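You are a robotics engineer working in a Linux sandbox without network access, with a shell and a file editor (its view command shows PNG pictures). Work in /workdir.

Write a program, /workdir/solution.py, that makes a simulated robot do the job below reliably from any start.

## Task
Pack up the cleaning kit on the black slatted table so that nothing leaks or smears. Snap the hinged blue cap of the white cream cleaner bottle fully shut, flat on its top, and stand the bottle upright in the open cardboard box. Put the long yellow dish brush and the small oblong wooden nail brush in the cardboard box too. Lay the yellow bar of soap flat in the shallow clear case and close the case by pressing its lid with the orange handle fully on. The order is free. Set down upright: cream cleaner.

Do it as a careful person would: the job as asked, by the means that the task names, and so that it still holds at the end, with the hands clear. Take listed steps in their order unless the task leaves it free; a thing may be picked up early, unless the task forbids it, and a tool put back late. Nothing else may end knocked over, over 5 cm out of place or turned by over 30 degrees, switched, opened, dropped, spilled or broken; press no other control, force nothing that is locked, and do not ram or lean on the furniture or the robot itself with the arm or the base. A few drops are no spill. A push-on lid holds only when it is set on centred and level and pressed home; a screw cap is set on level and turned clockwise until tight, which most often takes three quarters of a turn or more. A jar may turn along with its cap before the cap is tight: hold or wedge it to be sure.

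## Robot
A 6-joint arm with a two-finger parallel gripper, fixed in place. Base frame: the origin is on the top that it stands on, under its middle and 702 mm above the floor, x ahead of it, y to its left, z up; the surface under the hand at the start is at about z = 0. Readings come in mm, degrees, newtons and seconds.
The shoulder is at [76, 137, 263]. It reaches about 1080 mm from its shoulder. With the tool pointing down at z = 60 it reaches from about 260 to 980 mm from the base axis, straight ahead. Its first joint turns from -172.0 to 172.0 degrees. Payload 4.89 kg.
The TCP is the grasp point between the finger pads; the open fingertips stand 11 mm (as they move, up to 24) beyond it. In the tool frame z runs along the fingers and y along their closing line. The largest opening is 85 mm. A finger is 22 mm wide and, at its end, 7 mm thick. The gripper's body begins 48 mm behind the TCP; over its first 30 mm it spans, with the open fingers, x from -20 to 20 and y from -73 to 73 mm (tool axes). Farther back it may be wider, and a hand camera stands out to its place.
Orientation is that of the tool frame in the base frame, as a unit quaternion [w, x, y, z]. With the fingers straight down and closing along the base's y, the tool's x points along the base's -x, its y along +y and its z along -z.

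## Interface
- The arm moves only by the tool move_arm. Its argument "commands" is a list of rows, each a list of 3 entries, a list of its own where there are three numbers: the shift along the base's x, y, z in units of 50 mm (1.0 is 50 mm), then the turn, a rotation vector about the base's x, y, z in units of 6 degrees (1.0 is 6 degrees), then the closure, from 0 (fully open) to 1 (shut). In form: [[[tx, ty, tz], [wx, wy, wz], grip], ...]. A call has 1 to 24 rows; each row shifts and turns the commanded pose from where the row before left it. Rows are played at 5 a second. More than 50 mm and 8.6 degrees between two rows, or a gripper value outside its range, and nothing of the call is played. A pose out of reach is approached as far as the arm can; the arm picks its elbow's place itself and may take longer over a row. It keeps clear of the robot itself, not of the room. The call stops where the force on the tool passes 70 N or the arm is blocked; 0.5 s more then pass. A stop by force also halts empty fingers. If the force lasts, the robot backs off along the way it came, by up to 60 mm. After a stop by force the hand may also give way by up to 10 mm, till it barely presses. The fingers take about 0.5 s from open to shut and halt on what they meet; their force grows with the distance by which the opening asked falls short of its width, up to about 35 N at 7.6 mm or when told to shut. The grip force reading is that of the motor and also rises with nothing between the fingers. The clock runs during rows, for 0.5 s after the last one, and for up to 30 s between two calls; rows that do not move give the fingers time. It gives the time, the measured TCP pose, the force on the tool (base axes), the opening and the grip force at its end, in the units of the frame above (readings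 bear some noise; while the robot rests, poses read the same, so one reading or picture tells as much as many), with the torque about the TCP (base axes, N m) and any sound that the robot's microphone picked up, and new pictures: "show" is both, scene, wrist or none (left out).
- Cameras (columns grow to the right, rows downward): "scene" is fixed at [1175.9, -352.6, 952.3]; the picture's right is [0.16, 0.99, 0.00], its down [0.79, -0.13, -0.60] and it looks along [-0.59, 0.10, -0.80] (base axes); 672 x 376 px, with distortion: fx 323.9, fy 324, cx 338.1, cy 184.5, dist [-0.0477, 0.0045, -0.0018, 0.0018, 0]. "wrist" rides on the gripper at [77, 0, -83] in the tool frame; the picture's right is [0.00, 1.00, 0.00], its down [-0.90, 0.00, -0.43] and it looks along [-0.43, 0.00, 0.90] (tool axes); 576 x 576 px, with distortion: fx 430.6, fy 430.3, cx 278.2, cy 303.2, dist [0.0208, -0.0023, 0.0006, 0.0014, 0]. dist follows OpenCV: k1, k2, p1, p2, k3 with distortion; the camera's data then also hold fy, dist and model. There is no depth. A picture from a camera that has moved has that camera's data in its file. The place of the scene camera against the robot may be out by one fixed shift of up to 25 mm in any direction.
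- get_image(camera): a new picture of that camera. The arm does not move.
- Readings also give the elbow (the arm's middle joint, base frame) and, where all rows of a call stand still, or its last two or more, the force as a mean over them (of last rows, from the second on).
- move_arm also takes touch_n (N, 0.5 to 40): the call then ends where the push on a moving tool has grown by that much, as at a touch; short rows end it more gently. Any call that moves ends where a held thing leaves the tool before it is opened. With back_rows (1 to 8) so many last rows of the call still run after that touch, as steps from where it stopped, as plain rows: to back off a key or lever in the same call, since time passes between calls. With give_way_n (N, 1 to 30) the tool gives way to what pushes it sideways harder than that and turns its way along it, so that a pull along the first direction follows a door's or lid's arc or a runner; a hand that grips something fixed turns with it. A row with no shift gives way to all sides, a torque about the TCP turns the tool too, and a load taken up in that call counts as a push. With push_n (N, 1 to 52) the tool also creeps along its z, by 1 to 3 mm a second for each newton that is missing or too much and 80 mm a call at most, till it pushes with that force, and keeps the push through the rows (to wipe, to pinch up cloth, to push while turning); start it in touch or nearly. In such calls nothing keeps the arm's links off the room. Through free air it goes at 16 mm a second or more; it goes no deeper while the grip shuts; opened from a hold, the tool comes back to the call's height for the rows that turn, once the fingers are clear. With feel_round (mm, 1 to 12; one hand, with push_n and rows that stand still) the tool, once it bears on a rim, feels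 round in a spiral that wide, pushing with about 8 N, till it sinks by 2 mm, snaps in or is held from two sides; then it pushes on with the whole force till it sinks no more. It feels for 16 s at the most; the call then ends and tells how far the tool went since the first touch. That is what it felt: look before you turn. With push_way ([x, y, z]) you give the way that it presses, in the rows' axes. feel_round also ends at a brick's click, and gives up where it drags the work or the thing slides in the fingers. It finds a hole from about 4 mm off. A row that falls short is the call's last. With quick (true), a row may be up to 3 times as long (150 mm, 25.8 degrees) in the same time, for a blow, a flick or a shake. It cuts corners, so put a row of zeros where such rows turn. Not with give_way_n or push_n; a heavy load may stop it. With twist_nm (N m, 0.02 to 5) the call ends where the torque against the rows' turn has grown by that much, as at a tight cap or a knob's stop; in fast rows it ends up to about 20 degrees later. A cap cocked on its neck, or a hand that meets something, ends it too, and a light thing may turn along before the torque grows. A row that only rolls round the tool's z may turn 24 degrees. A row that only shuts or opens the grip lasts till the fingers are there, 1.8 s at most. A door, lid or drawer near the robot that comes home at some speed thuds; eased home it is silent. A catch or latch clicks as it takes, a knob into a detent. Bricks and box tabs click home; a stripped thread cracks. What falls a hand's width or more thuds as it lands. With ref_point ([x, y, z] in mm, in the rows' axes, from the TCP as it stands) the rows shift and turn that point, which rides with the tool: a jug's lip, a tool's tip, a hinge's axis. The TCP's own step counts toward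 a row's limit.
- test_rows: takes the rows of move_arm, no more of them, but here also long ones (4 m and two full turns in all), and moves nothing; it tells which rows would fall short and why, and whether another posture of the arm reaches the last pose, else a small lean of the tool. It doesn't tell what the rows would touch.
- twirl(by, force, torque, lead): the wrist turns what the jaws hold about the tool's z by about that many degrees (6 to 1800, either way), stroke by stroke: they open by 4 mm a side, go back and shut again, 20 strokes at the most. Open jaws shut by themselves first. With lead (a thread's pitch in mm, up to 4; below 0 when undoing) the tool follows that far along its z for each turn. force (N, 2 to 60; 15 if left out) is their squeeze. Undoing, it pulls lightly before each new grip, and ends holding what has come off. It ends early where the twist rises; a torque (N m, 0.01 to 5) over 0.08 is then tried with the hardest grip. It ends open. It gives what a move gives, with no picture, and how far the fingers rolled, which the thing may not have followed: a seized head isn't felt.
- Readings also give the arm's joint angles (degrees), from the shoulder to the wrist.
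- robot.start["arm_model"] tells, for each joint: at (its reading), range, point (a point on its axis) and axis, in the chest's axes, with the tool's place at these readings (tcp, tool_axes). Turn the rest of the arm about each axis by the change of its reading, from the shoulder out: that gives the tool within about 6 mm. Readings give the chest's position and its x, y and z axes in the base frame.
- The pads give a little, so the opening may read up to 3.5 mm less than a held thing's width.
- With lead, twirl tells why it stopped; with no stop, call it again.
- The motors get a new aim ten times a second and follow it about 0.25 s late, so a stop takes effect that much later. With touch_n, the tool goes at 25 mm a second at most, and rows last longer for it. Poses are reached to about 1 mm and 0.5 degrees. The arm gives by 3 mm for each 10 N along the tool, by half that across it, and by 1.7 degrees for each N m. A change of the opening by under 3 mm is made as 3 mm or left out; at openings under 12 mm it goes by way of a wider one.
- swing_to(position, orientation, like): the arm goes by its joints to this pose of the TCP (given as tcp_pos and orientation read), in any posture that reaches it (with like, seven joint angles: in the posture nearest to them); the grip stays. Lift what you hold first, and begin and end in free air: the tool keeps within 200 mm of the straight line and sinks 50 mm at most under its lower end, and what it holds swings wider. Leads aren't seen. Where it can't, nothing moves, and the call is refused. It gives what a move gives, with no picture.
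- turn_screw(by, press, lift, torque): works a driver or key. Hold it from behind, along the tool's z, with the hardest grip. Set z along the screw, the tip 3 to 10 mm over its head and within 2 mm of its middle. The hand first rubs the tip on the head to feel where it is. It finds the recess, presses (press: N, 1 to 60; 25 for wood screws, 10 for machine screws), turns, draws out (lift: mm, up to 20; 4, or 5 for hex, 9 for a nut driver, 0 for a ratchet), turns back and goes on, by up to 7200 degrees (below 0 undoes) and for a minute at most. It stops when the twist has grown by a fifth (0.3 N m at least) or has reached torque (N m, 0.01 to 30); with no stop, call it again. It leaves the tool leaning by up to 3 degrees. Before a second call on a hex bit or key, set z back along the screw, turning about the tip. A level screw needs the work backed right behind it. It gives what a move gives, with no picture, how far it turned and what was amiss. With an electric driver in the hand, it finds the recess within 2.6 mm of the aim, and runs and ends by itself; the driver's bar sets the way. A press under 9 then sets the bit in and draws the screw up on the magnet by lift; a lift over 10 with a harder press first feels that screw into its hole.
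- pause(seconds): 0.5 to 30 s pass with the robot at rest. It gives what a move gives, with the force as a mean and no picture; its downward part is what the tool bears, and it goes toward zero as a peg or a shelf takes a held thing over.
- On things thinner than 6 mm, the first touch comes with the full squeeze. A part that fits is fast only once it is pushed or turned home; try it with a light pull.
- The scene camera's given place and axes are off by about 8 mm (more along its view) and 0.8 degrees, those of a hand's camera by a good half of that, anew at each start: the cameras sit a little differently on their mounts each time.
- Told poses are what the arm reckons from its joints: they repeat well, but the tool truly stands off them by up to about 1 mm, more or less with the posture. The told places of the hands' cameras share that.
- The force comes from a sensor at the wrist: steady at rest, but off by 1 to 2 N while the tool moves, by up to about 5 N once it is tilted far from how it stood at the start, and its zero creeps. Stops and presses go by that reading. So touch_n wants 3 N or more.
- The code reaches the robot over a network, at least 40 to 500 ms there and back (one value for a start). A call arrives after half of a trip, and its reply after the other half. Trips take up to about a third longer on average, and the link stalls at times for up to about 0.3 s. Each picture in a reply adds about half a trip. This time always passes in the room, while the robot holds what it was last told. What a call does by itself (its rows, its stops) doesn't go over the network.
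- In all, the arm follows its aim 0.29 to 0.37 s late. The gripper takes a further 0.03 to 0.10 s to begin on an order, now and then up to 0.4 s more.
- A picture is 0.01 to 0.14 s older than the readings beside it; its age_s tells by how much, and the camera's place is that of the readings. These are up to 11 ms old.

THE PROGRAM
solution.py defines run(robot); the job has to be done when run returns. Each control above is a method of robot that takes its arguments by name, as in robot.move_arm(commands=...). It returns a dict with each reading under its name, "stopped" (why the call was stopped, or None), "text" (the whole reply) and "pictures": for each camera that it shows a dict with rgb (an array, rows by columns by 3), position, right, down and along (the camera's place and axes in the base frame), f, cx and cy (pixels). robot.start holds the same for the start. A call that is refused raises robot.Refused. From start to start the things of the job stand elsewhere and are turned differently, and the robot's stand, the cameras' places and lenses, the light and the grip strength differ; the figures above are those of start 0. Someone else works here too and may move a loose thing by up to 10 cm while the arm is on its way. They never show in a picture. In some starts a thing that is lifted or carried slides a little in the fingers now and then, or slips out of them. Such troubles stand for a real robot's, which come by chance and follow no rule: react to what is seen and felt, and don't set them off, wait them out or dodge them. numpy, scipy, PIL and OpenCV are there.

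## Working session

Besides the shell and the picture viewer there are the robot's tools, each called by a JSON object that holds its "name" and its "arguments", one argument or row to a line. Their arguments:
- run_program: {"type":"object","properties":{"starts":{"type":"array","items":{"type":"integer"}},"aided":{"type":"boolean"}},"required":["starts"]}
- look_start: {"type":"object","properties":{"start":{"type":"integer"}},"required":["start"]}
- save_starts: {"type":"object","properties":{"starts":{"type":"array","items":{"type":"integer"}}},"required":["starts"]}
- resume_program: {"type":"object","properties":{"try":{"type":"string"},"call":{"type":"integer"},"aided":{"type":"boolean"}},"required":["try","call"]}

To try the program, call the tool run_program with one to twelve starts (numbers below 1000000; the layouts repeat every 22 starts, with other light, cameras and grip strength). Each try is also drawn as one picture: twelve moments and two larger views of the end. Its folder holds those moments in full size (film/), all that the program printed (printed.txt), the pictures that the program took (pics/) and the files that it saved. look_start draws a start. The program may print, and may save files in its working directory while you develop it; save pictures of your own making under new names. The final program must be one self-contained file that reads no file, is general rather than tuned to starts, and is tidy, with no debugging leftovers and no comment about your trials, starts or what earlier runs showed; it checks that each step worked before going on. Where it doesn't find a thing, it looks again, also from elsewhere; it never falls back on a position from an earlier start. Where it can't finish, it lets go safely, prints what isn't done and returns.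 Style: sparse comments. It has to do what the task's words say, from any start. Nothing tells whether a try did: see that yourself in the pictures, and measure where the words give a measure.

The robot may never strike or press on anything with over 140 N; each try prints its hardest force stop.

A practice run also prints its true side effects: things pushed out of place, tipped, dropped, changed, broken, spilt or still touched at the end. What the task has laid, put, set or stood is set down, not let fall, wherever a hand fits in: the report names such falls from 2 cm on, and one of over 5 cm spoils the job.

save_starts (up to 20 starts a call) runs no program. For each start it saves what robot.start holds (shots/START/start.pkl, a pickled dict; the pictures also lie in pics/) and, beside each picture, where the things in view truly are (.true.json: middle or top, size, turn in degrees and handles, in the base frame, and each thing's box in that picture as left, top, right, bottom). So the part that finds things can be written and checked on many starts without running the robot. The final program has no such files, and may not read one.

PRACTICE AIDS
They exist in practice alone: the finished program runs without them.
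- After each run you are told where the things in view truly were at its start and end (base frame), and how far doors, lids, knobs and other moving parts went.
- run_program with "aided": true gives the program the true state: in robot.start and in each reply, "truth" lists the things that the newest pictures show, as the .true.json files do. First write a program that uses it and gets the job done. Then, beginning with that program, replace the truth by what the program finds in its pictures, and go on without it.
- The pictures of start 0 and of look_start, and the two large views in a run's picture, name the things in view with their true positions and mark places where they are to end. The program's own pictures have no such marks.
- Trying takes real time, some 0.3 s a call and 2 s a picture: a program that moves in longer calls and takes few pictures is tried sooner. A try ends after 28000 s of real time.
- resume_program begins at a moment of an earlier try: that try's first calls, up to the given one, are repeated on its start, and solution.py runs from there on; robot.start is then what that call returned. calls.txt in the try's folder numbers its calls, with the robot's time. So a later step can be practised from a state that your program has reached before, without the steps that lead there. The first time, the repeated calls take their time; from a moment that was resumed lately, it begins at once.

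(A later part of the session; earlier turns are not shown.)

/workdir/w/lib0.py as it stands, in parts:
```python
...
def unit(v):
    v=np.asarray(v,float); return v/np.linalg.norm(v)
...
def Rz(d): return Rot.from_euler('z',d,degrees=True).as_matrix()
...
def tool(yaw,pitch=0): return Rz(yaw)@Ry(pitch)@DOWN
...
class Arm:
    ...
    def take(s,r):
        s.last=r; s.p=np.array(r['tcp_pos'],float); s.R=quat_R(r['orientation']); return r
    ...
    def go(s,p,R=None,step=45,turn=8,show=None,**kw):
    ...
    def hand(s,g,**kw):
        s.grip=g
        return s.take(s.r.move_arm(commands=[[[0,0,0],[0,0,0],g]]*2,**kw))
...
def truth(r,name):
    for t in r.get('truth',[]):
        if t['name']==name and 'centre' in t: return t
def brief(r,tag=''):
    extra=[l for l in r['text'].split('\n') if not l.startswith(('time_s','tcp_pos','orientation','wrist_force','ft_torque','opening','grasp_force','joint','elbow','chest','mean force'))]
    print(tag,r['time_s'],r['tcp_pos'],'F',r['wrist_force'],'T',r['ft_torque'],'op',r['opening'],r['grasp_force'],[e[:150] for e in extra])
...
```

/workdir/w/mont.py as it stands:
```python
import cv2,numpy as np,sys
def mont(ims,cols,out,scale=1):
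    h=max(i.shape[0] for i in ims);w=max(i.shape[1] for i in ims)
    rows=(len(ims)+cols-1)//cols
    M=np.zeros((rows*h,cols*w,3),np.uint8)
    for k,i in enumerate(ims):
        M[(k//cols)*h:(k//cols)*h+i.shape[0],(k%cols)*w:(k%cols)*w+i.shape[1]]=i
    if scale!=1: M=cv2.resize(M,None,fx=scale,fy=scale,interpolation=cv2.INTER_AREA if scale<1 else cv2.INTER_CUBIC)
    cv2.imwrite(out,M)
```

View /workdir/w/a.png

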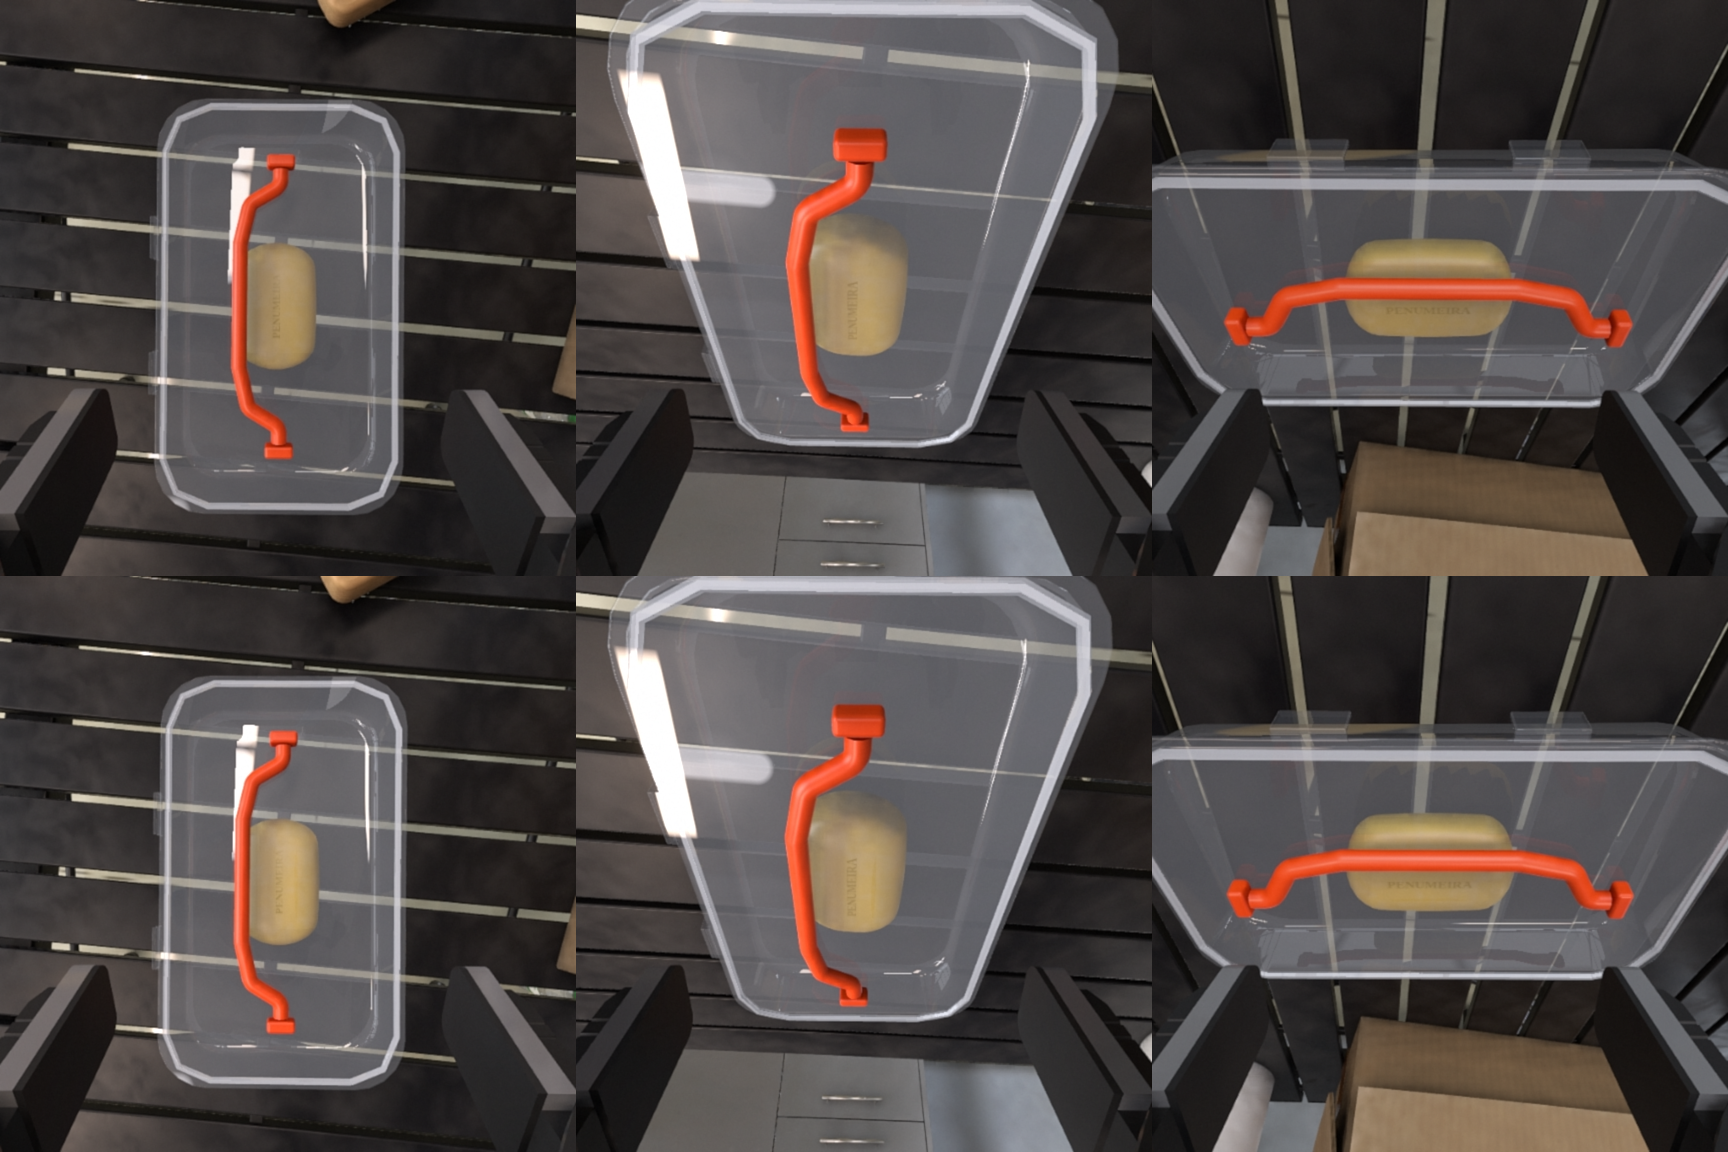

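```bash
cd /workdir; cat w/lib0.py > solution.py; cat >> solution.py <<'E'
MODE=0
def run(robot):
    a=Arm(robot); a.grip=1
    def rep(t):
        r=robot.get_image(camera='wrist'); c=truth(r,'clear case'); h=truth(r,'case handle'); l=truth(r,'clear case lid')
        print('   ',t,c['centre'],c['yaw'],h['pivot'],h['now'],l['tilt'],l['yaw']); return r
    u=Rz(-40)[:,0]; v=Rz(-40)[:,1]
    c=np.array([652.3,-345,0])
    for d in (9,7,6,5,4,3,2,1,0):
        R=tool(-40+(d*0.5 if MODE==3 else 0)); off=[u*d,v*d,-v*d,0*u][MODE]
        p=c+off-R[:,1]*26.2+R[:,0]*(-0.6)
        a.go([a.p[0],a.p[1],80]); a.go([p[0],p[1],80],R); a.go([p[0],p[1],78],R)
        brief(a.go([p[0],p[1],55],step=2,touch_n=3),'d=%d'%d); rep('touch')
        r=a.take(robot.move_arm(commands=[[[0,0,-0.03],[0,0,0],1]]*9+[[[0,0,0],[0,0,0],1]]*2)); brief(r,'   press'); rep('pressed')
        if 'snap' in r['text']: break
        a.take(robot.move_arm(commands=[[[0,0,0.27],[0,0,0],1]]))
E
```

```text
(no output)
```

{"name": "resume_program", "arguments": {
  "try": "006_start0",
  "call": 30,
  "aided": true
}}

```text
start 0: the program ran to its end; ended at 129 s after 72 calls; force stops 0; side effects: clear case lid is still touched; clear case handle is still touched; picture: runs/008_start0/film.png
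truly, at the start (base frame, mm): cream cleaner flip lid middle [532.0, 24.0, 224.0], turned to 110.0 degrees (shut 0.0, open 150.0); cream cleaner middle [549.0, 49.0, 103.0], turned 145.0 degrees; carton top [820.0, -50.0, 6.0], turned 125.0 degrees; dish brush middle [188.0, -303.0, 20.0], turned 16.0 degrees; dispatch carton middle [821.0, -47.0, 65.0], turned 125.0 degrees; nail brush middle [522.0, -141.0, 17.0], turned -102.0 degrees; bar of soap middle [438.0, -217.0, 15.0], turned 94.0 degrees; clear case top [652.0, -345.0, 4.0], turned 140.0 degrees; clear case middle [652.0, -345.0, 17.0], turned 140.0 degrees; laundry brush middle [363.0, 167.0, 36.0], turned 50.0 degrees; laundry brush sleeve middle [362.0, 165.0, 16.0]; flat brush middle [340.0, 57.0, 13.0], turned 34.0 degrees; flat brush sleeve middle [338.0, 55.0, 8.0]; shoe brush sleeve middle [498.0, 249.0, 12.0]; ladle sleeve middle [334.0, 231.0, 9.0]
truly, at the end (base frame, mm): cream cleaner flip lid middle [532.0, 24.0, 224.0], turned to 110.0 degrees (shut 0.0, open 150.0); cream cleaner middle [549.0, 49.0, 103.0], turned 145.0 degrees; carton top [820.0, -50.0, 6.0], turned 125.0 degrees; dish brush middle [188.0, -303.0, 20.0], turned 16.0 degrees; dispatch carton middle [821.0, -47.0, 65.0], turned 125.0 degrees; nail brush middle [522.0, -141.0, 17.0], turned -102.0 degrees; bar of soap middle [652.0, -346.0, 19.0], turned 140.0 degrees; clear case top [653.0, -345.0, 4.0], turned 140.0 degrees; clear case middle [653.0, -345.0, 17.0], turned 140.0 degrees; case handle middle [641.0, -359.0, 43.0], turned to 0.7 degrees (shut 0.0, open 180.0); clear case lid middle [651.0, -346.0, 35.0], turned -40.0 degrees; utensil crock middle [1047.0, -240.0, 80.0], turned -45.0 degrees
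truly, parts that move: cream cleaner flip lid turns from 0 (shut) to 150 (open) degrees: 110 at the start, 110 to 110 on the way, 110 at the end; case handle turns from 0 (shut) to 180 (open) degrees: -0 at the start, -0 to 1.2 on the way, 0.7 at the end
, -0.08, -0.03] op 9.9 35.3 []
    pressed [652.0, -345.0, 17.0] 140.0 [657.0, -349.0, 42.0] -0.0 0 -40.0
d=4 83.2 [638.9, -368.4, 60.8] F [0.5, -0.4, 0.9] T [0.06, 0.03, -0.02] op 9.9 34.3 ["stopped in row 11: the force on the tool changed by as much as was asked; the commanded pose now lies on the row's line, as far along as the tool got"]
    touch [652.0, -345.0, 17.0] 140.0 [655.0, -348.0, 42.0] 0.4 0 -40.0
   press 86.3 [639.5, -368.8, 60.2] F [-4.3, 2.6, 28.9] T [0.38, 0.37, -0.01] op 9.9 34.7 []
    pressed [652.0, -345.0, 17.0] 140.0 [656.0, -348.0, 42.0] -0.0 0 -40.0
d=3 93.3 [638.5, -367.7, 62.5] F [-0.4, -0.5, 0.7] T [0.09, -0.03, -0.01] op 9.9 34.8 ["stopped in row 11: the force on the tool changed by as much as was asked; the commanded pose now lies on the row's line, as far along as the tool got"]
    touch [652.0, -345.0, 17.0] 140.0 [655.0, -347.0, 44.0] 0.7 0 -40.0
   press 96.5 [638.6, -368.2, 60.2] F [-5.6, 2.9, 24.6] T [-0.18, -0.24, 0.04] op 9.9 34.4 []
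    pressed [653.0, -345.0, 17.0] 140.0 [655.0, -347.0, 42.0] -0.0 0 -40.0
d=2 105.2 [636.9, -367.2, 61.4] F [0.0, -0.3, -2.3] T [-0.02, 0.06, 0.03] op 9.9 34.6 ["stopped in row 11: the force on the tool changed by as much as was asked; the commanded pose now lies on the row's line, as far along as the tool got"]
    touch [653.0, -346.0, 17.0] 140.0 [653.0, -346.0, 42.0] 0.8 0 -40.0
   press 108.3 [637.3, -367.4, 61.0] F [-7.3, 5.5, 26.8] T [0.28, 0.2, 0.01] op 9.9 35.0 []
    pressed [654.0, -347.0, 17.0] 140.0 [654.0, -347.0, 42.0] 0.1 0 -40.0
d=1 115.1 [637.0, -366.3, 61.2] F [-0.1, -0.2, -1.4] T [0.01, 0.07, 0.01] op 9.9 35.3 ["stopped in row 11: the force on the tool changed by as much as was asked; the commanded pose now lies on the row's line, as far along as the tool got"]
    touch [653.0, -346.0, 17.0] 140.0 [653.0, -346.0, 42.0] 0.8 0 -40.0
   press 118.2 [637.2, -366.4, 60.9] F [-7.8, 3.4, 26.6] T [0.26, 0.16, 0.0] op 9.9 35.0 []
    pressed [654.0, -346.0, 17.0] 140.0 [654.0, -346.0, 42.0] 0.1 0 -40.0
d=0 125.1 [636.2, -366.1, 61.1] F [-0.4, -0.1, -1.7] T [-0.05, 0.0, 0.01] op 9.9 34.9 ["stopped in row 12: the force on the tool changed by as much as was asked; the commanded pose now lies on the row's line, as far along as the tool got"]
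    touch [652.0, -345.0, 17.0] 140.0 [652.0, -345.0, 42.0] 0.9 0 -40.0
   press 128.2 [636.5, -366.2, 60.7] F [-7.9, 3.6, 27.0] T [0.23, 0.19, 0.01] op 9.9 35.3 []
    pressed [652.0, -345.0, 17.0] 141.0 [652.0, -345.0, 42.0] 0.1 0 -40.0
```

```bash
cd /workdir; sed -i 's/^MODE=0/MODE=1/' solution.py
```

```text
(no output)
```

{"name": "resume_program", "arguments": {
  "try": "006_start0",
  "call": 30,
  "aided": true
}}

```text
start 0: the program ran to its end; ended at 65 s after 23 calls; force stops 0; side effects: clear case lid is still touched; clear case handle is still touched; picture: runs/009_start0/film.png
truly, at the start (base frame, mm): cream cleaner flip lid middle [532.0, 24.0, 224.0], turned to 110.0 degrees (shut 0.0, open 150.0); cream cleaner middle [549.0, 49.0, 103.0], turned 145.0 degrees; carton top [820.0, -50.0, 6.0], turned 125.0 degrees; dish brush middle [188.0, -303.0, 20.0], turned 16.0 degrees; dispatch carton middle [821.0, -47.0, 65.0], turned 125.0 degrees; nail brush middle [522.0, -141.0, 17.0], turned -102.0 degrees; bar of soap middle [438.0, -217.0, 15.0], turned 94.0 degrees; clear case top [652.0, -345.0, 4.0], turned 140.0 degrees; clear case middle [652.0, -345.0, 17.0], turned 140.0 degrees; laundry brush middle [363.0, 167.0, 36.0], turned 50.0 degrees; laundry brush sleeve middle [362.0, 165.0, 16.0]; flat brush middle [340.0, 57.0, 13.0], turned 34.0 degrees; flat brush sleeve middle [338.0, 55.0, 8.0]; shoe brush sleeve middle [498.0, 249.0, 12.0]; ladle sleeve middle [334.0, 231.0, 9.0]
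truly, at the end (base frame, mm): cream cleaner flip lid middle [532.0, 24.0, 224.0], turned to 110.0 degrees (shut 0.0, open 150.0); cream cleaner middle [549.0, 49.0, 103.0], turned 145.0 degrees; carton top [820.0, -50.0, 6.0], turned 125.0 degrees; dish brush middle [188.0, -303.0, 20.0], turned 16.0 degrees; dispatch carton middle [821.0, -47.0, 65.0], turned 125.0 degrees; nail brush middle [522.0, -141.0, 17.0], turned -102.0 degrees; bar of soap middle [655.0, -344.0, 19.0], turned 140.0 degrees; clear case top [657.0, -341.0, 4.0], turned 140.0 degrees; clear case middle [657.0, -341.0, 17.0], turned 140.0 degrees; case handle middle [645.0, -355.0, 42.0], turned to -0.0 degrees (shut 0.0, open 180.0); clear case lid middle [655.0, -342.0, 35.0], turned -40.0 degrees; utensil crock middle [1047.0, -240.0, 80.0], turned -45.0 degrees
truly, parts that move: cream cleaner flip lid turns from 0 (shut) to 150 (open) degrees: 110 at the start, 110 to 110 on the way, 110 at the end; case handle turns from 0 (shut) to 180 (open) degrees: 0.2 at the start, -0 to 9.2 on the way, -0 at the end
d=9 42.3 [641.8, -358.1, 69.2] F [-0.2, 0.0, 0.3] T [-0.05, 0.01, 0.01] op 9.9 35.2 ["stopped in row 7: the force on the tool changed by as much as was asked; the commanded pose now lies on the row's line, as far along as the tool got"]
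    touch [652.0, -345.0, 17.0] 140.0 [658.0, -338.0, 48.0] 0.2 4 -40.0
   press 45.4 [642.4, -359.3, 68.9] F [-4.2, 5.7, 28.3] T [0.14, 0.18, 0.04] op 9.9 35.0 []
    pressed [652.0, -345.0, 17.0] 140.0 [659.0, -339.0, 47.0] -0.0 5 -40.0
d=7 52.0 [640.4, -359.8, 62.8] F [-0.1, -0.6, 0.4] T [0.06, 0.06, 0.03] op 9.9 35.1 ["stopped in row 10: the force on the tool changed by as much as was asked; the commanded pose now lies on the row's line, as far along as the tool got"]
    touch [653.0, -344.0, 17.0] 140.0 [657.0, -339.0, 42.0] 4.2 0 -40.0
   press 55.1 [640.7, -360.1, 60.8] F [-7.0, 5.6, 25.5] T [0.05, 0.07, 0.02] op 9.9 34.6 []
    pressed [653.0, -344.0, 17.0] 140.0 [657.0, -340.0, 42.0] -0.0 0 -40.0
d=6 61.6 [640.2, -361.1, 64.2] F [0.0, 0.1, -0.3] T [-0.03, 0.01, -0.01] op 9.9 35.4 ["stopped in row 9: the force on the tool changed by as much as was asked; the commanded pose now lies on the row's line, as far along as the tool got"]
    touch [656.0, -341.0, 17.0] 141.0 [657.0, -340.0, 45.0] 0.5 0 -40.0
   press 64.7 [640.2, -361.1, 61.0] F [-8.1, 3.4, 23.0] T [-0.01, 0.08, 0.11] op 9.9 34.5 ['heard: snap']
    pressed [657.0, -341.0, 17.0] 140.0 [657.0, -341.0, 42.0] -0.0 0 -40.0
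```

```bash
cd /workdir; sed -i 's/^MODE=1/MODE=3/' solution.py
```

```text
(no output)
```

{"name": "resume_program", "arguments": {
  "try": "006_start0",
  "call": 30,
  "aided": true
}}

```text
start 0: the program ran to its end; ended at 46 s after 7 calls; force stops 0; side effects: clear case lid is still touched; clear case handle is still touched; picture: runs/010_start0/film.png
truly, at the start (base frame, mm): cream cleaner flip lid middle [532.0, 24.0, 224.0], turned to 110.0 degrees (shut 0.0, open 150.0); cream cleaner middle [549.0, 49.0, 103.0], turned 145.0 degrees; carton top [820.0, -50.0, 6.0], turned 125.0 degrees; dish brush middle [188.0, -303.0, 20.0], turned 16.0 degrees; dispatch carton middle [821.0, -47.0, 65.0], turned 125.0 degrees; nail brush middle [522.0, -141.0, 17.0], turned -102.0 degrees; bar of soap middle [438.0, -217.0, 15.0], turned 94.0 degrees; clear case top [652.0, -345.0, 4.0], turned 140.0 degrees; clear case middle [652.0, -345.0, 17.0], turned 140.0 degrees; laundry brush middle [363.0, 167.0, 36.0], turned 50.0 degrees; laundry brush sleeve middle [362.0, 165.0, 16.0]; flat brush middle [340.0, 57.0, 13.0], turned 34.0 degrees; flat brush sleeve middle [338.0, 55.0, 8.0]; shoe brush sleeve middle [498.0, 249.0, 12.0]; ladle sleeve middle [334.0, 231.0, 9.0]
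truly, at the end (base frame, mm): cream cleaner flip lid middle [532.0, 24.0, 224.0], turned to 110.0 degrees (shut 0.0, open 150.0); cream cleaner middle [549.0, 49.0, 103.0], turned 145.0 degrees; carton top [820.0, -50.0, 6.0], turned 125.0 degrees; dish brush middle [188.0, -303.0, 20.0], turned 16.0 degrees; dispatch carton middle [821.0, -47.0, 65.0], turned 125.0 degrees; nail brush middle [522.0, -141.0, 17.0], turned -102.0 degrees; bar of soap middle [653.0, -346.0, 19.0], turned 140.0 degrees; clear case top [653.0, -345.0, 4.0], turned 140.0 degrees; clear case middle [653.0, -345.0, 17.0], turned 140.0 degrees; case handle middle [643.0, -360.0, 42.0], turned to -0.0 degrees (shut 0.0, open 180.0); clear case lid middle [652.0, -347.0, 35.0], turned -36.0 degrees; utensil crock middle [1047.0, -240.0, 80.0], turned -45.0 degrees
truly, parts that move: cream cleaner flip lid turns from 0 (shut) to 150 (open) degrees: 110 at the start, 110 to 110 on the way, 110 at the end; case handle turns from 0 (shut) to 180 (open) degrees: 0.2 at the start, -0 to 0.2 on the way, -0 at the end
d=9 42.8 [637.7, -366.7, 63.1] F [-0.1, -0.2, 0.7] T [0.04, 0.03, 0.04] op 9.9 35.2 ["stopped in row 10: the force on the tool changed by as much as was asked; the commanded pose now lies on the row's line, as far along as the tool got"]
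    touch [652.0, -345.0, 17.0] 140.0 [653.0, -345.0, 44.0] -0.0 0 -36.0
   press 46.0 [638.1, -367.2, 61.0] F [-6.8, 5.3, 25.4] T [0.12, 0.07, 0.03] op 9.9 34.8 ['heard: snap']
    pressed [653.0, -345.0, 17.0] 140.0 [653.0, -345.0, 42.0] -0.0 0 -36.0
```

```bash
cd /workdir; sed 's/\["stopped.*//' runs/008_start0/printed.txt | cut -c1-200 | head -24
```

```text
d=9 43.0 [643.2, -371.2, 61.4] F [0.0, -0.3, 0.6] T [0.01, -0.05, 0.01] op 9.9 34.3 
    touch [652.0, -345.0, 17.0] 140.0 [659.0, -351.0, 42.0] -0.0 0 -40.0
   press 46.2 [643.3, -371.8, 60.5] F [-7.1, 5.8, 28.1] T [0.17, 0.17, 0.03] op 9.9 35.0 []
    pressed [652.0, -345.0, 17.0] 140.0 [660.0, -351.0, 42.0] -0.0 0 -40.0
d=7 53.1 [641.3, -370.4, 60.5] F [0.1, 0.0, 1.6] T [0.0, 0.05, 0.03] op 9.9 35.7 
    touch [652.0, -345.0, 17.0] 140.0 [658.0, -350.0, 42.0] 0.0 0 -40.0
   press 56.2 [641.6, -370.5, 60.5] F [-8.1, 4.1, 29.0] T [0.04, 0.1, 0.03] op 9.9 34.6 []
    pressed [652.0, -345.0, 17.0] 140.0 [658.0, -350.0, 42.0] -0.0 0 -40.0
d=6 63.2 [641.4, -369.6, 60.7] F [0.1, -0.6, 1.7] T [0.07, 0.08, 0.05] op 9.9 34.8 
    touch [652.0, -345.0, 17.0] 140.0 [658.0, -349.0, 42.0] 0.1 0 -40.0
   press 66.3 [641.3, -369.8, 60.6] F [-5.0, 3.2, 28.8] T [0.22, 0.23, 0.01] op 9.9 35.3 []
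    pressed [652.0, -345.0, 17.0] 140.0 [658.0, -349.0, 42.0] -0.0 0 -40.0
d=5 73.2 [639.9, -369.3, 60.7] F [-0.4, 0.2, 1.1] T [-0.11, -0.09, 0.0] op 9.9 34.5 
    touch [652.0, -345.0, 17.0] 140.0 [656.0, -349.0, 42.0] 0.2 0 -40.0
   press 76.4 [640.4, -369.5, 60.6] F [-5.4, 5.9, 28.5] T [-0.02, -0.08, -0.03] op 9.9 35.3 []
    pressed [652.0, -345.0, 17.0] 140.0 [657.0, -349.0, 42.0] -0.0 0 -40.0
d=4 83.2 [638.9, -368.4, 60.8] F [0.5, -0.4, 0.9] T [0.06, 0.03, -0.02] op 9.9 34.3 
    touch [652.0, -345.0, 17.0] 140.0 [655.0, -348.0, 42.0] 0.4 0 -40.0
   press 86.3 [639.5, -368.8, 60.2] F [-4.3, 2.6, 28.9] T [0.38, 0.37, -0.01] op 9.9 34.7 []
    pressed [652.0, -345.0, 17.0] 140.0 [656.0, -348.0, 42.0] -0.0 0 -40.0
d=3 93.3 [638.5, -367.7, 62.5] F [-0.4, -0.5, 0.7] T [0.09, -0.03, -0.01] op 9.9 34.8 
    touch [652.0, -345.0, 17.0] 140.0 [655.0, -347.0, 44.0] 0.7 0 -40.0
   press 96.5 [638.6, -368.2, 60.2] F [-5.6, 2.9, 24.6] T [-0.18, -0.24, 0.04] op 9.9 34.4 []
    pressed [653.0, -345.0, 17.0] 140.0 [655.0, -347.0, 42.0] -0.0 0 -40.0
```

```bash
cd /workdir; cat w/lib0.py > solution.py; cat >> solution.py <<'E'
def run(robot):
    a=Arm(robot); S=robot.start['pictures']['scene']
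    log=[]
    def snap(c='scene'):
        r=robot.get_image(camera=c); r.update(tcp=a.p,R=a.R); log.append(r)
    al=np.array(S['along']); print(S['position'],al)
    h=unit([al[0],al[1],0]); az=math.degrees(math.atan2(h[1],h[0]))
    p=S['position']+al*420
    print(p,az)
    for yaw,pitch,g in ((az+90,0,0),(az+180,0,0),(az+180,0,0.55),(az+180,0,1)):
        yaw=(yaw+180)%360-180
        a.grip=g; brief(a.go(p-[0,0,100],tool(yaw,pitch))); a.hand(g); snap()
    a.grip=0
    a.go([400,-100,450],tool(-20))
    a.go([330,-330,420],tool(-100,35)); snap('wrist')
    a.go([330,-330,420],tool(-170,-10)); snap('wrist')
    a.go([400,-100,420],tool(-170,-10)); snap('wrist')
    a.go([400,-100,420],tool(-100,0)); snap('wrist')
    pickle.dump(log,open('log.pkl','wb'))
E
```

```text
(no output)
```

{"name": "run_program", "arguments": {
  "starts": [17],
  "aided": true
}}

```text
start 17: the program ran to its end; ended at 30 s after 21 calls; force stops 0; side effects: none; picture: runs/011_start17/film.png
truly, at the start (base frame, mm): cream cleaner flip lid middle [713.0, 114.0, 224.0], turned to 110.0 degrees (shut 0.0, open 150.0); cream cleaner middle [688.0, 133.0, 103.0], turned -126.0 degrees; carton top [839.0, -39.0, 6.0], turned -54.0 degrees; dish brush middle [291.0, -266.0, 20.0], turned 17.0 degrees; dispatch carton middle [838.0, -43.0, 65.0], turned -54.0 degrees; nail brush middle [436.0, -370.0, 17.0], turned 164.0 degrees; bar of soap middle [547.0, -185.0, 15.0], turned 111.0 degrees; clear case top [743.0, -318.0, 4.0], turned -45.0 degrees; clear case middle [743.0, -318.0, 17.0], turned -45.0 degrees
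truly, at the end (base frame, mm): cream cleaner flip lid middle [713.0, 114.0, 224.0], turned to 110.0 degrees (shut 0.0, open 150.0); cream cleaner middle [688.0, 133.0, 103.0], turned -126.0 degrees; carton top [839.0, -39.0, 6.0], turned -54.0 degrees; dish brush middle [291.0, -266.0, 20.0], turned 17.0 degrees; dispatch carton middle [838.0, -43.0, 65.0], turned -54.0 degrees; nail brush middle [436.0, -370.0, 17.0], turned 164.0 degrees; bar of soap middle [547.0, -185.0, 15.0], turned 111.0 degrees; clear case top [743.0, -318.0, 4.0], turned -45.0 degrees; clear case middle [743.0, -318.0, 17.0], turned -45.0 degrees; flat brush middle [411.0, 57.0, 13.0], turned 34.0 degrees; flat brush sleeve middle [408.0, 55.0, 8.0]; sauce ladle sleeve middle [306.0, 45.0, 7.0]
truly, parts that move: cream cleaner flip lid turns from 0 (shut) to 150 (open) degrees: 110 at the start, 110 to 110 on the way, 110 at the end
[571.4 447.  964.8] [-0.0082 -0.6259 -0.7798]
[567.956 184.122 637.284] -90.75059676392713
 2.9 [567.4, 183.3, 537.1] F [-0.1, -0.4, -0.2] T [0.05, -0.01, 0.0] op 85.1 0.2 []
 8.2 [568.5, 184.6, 536.8] F [-0.3, 0.0, -0.4] T [0.0, -0.05, -0.01] op 85.1 0.1 []
 11.2 [568.5, 183.6, 537.5] F [-0.3, 0.3, 0.0] T [-0.04, -0.04, -0.02] op 38.0 0.1 []
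 13.5 [568.5, 183.6, 537.5] F [0.0, 0.1, -0.4] T [-0.01, -0.01, -0.01] op 0.0 27.9 []
```

```bash
cd /workdir; cat > w/cam.py <<'E'
import numpy as np,cv2
def proj(c,P):
    P=np.atleast_2d(np.asarray(P,float))-c['position']
    x=P@c['right'];y=P@c['down'];z=P@c['along'];x=x/z;y=y/z
    k1,k2,p1,p2,k3=c['dist'];r=x*x+y*y;g=1+k1*r+k2*r*r+k3*r**3
    return np.stack([c['cx']+c['f']*(x*g+2*p1*x*y+p2*(r+2*x*x)),c['cy']+c['fy']*(y*g+p1*(r+2*y*y)+2*p2*x*y)],-1)
def ray(c,uv):
    K=np.array([[c['f'],0,c['cx']],[0,c['fy'],c['cy']],[0,0,1]])
    n=cv2.undistortPoints(np.asarray(uv,float).reshape(-1,1,2),K,np.array(c['dist'])).reshape(-1,2)
    return n[:,:1]*c['right']+n[:,1:]*c['down']+c['along']
def onz(c,uv,z):
    d=ray(c,uv); return c['position']+d*((z-c['position'][2])/d[:,2])[:,None]
def loadpic(f):
    import json
    c={k:(np.array(v) if isinstance(v,list) else v) for k,v in json.load(open(f.replace('.png','.json'))).items()}
    c['rgb']=cv2.imread(f)[...,::-1].copy(); return c
E
python3 - <<'E'
import sys,pickle;sys.path.insert(0,'w')
from mont import *;from cam import *
L=pickle.load(open('runs/011_start17/log.pkl','rb'))
ims=[]
for k,r in enumerate(L[:4]):
    c=r['pictures']['scene']
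    ax=r['R'][:,0] if k==0 else r['R'][:,1]
    A,Z=np.meshgrid(np.arange(-160,160,.7),np.arange(-330,40,.7))
    P=r['tcp']+A[...,None]*ax+Z[...,None]*r['R'][:,2]
    uv=proj(c,P.reshape(-1,3)).reshape(*A.shape,2).astype(np.float32)
    im=cv2.remap(c['rgb'][...,::-1],uv,None,cv2.INTER_CUBIC)
    im=(255*(im/255.)**.6).astype(np.uint8)
    for a in range(-150,160,50): cv2.line(im,(int((a+160)/.7),0),(int((a+160)/.7),600),(0,255,0),1)
    for z in range(-300,40,50): cv2.line(im,(0,int((z+330)/.7)),(600,int((z+330)/.7)),(0,255,0),1)
    ims.append(im)
mont(ims,4,'w/a.png')
mont([r['pictures']['wrist']['rgb'][...,::-1] for r in L[4:]],4,'w/b.png',.8)
E
```

```text
(no output)
```

View /workdir/w/a.png

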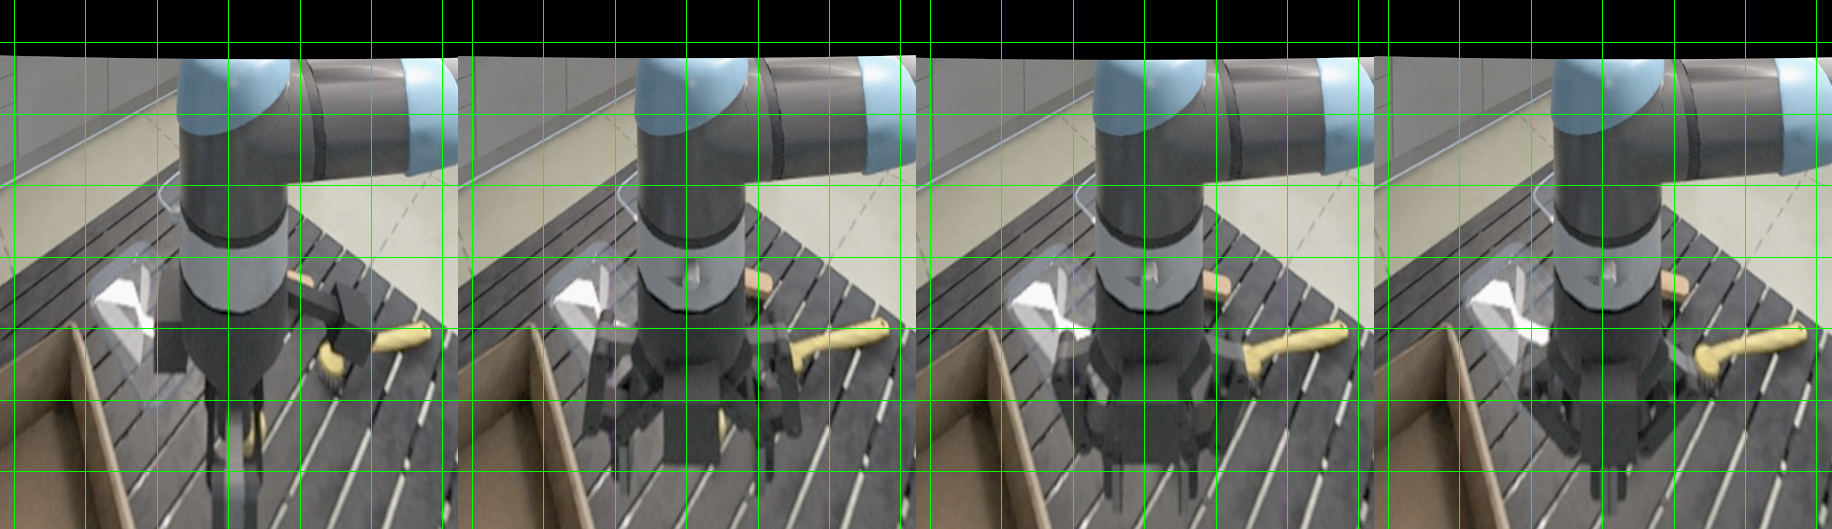

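View /workdir/w/b.png

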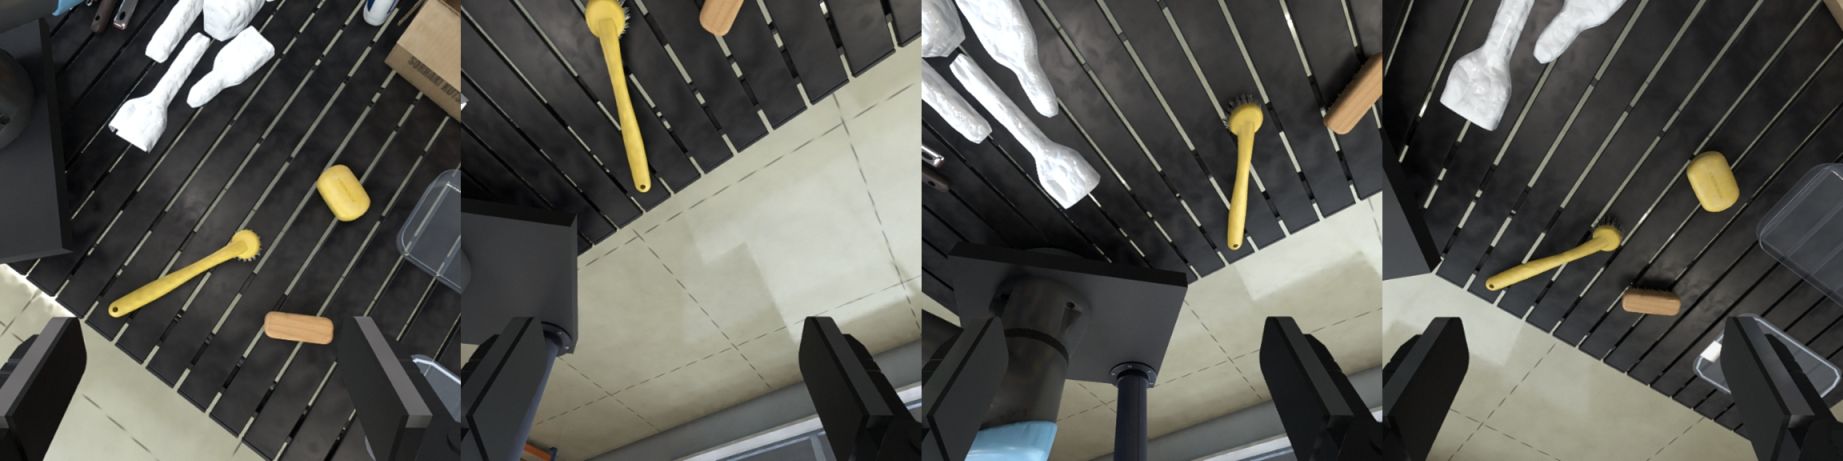

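```bash
cd /workdir; python3 - <<'E'
import sys,pickle;sys.path.insert(0,'w')
from mont import *;from cam import *
L=pickle.load(open('runs/011_start17/log.pkl','rb'))
def ortho(c,ctr,yaw,w,h,z,res):
    A,B=np.meshgrid(np.arange(-w,w,res),np.arange(h,-h,-res))
    cs,sn=np.cos(np.radians(yaw)),np.sin(np.radians(yaw))
    P=np.stack([ctr[0]+A*cs-B*sn,ctr[1]+A*sn+B*cs,np.full(A.shape,z)],-1)
    uv=proj(c,P.reshape(-1,3)).reshape(*A.shape,2).astype(np.float32)
    return cv2.remap(c['rgb'][...,::-1],uv,None,cv2.INTER_CUBIC)
ims=[]
for r in L[4:7]:
    c=r['pictures']['wrist']
    im=ortho(c,[0,0],0,300,300,100,1);im=(255*(im/255.)**.6).astype(np.uint8)
    for a in range(0,600,50): cv2.line(im,(a,0),(a,600),(0,255,0),1);cv2.line(im,(0,a),(600,a),(0,255,0),1)
    ims.append(im)
mont(ims,3,'w/a.png')
E
```

```text
(no output)
```

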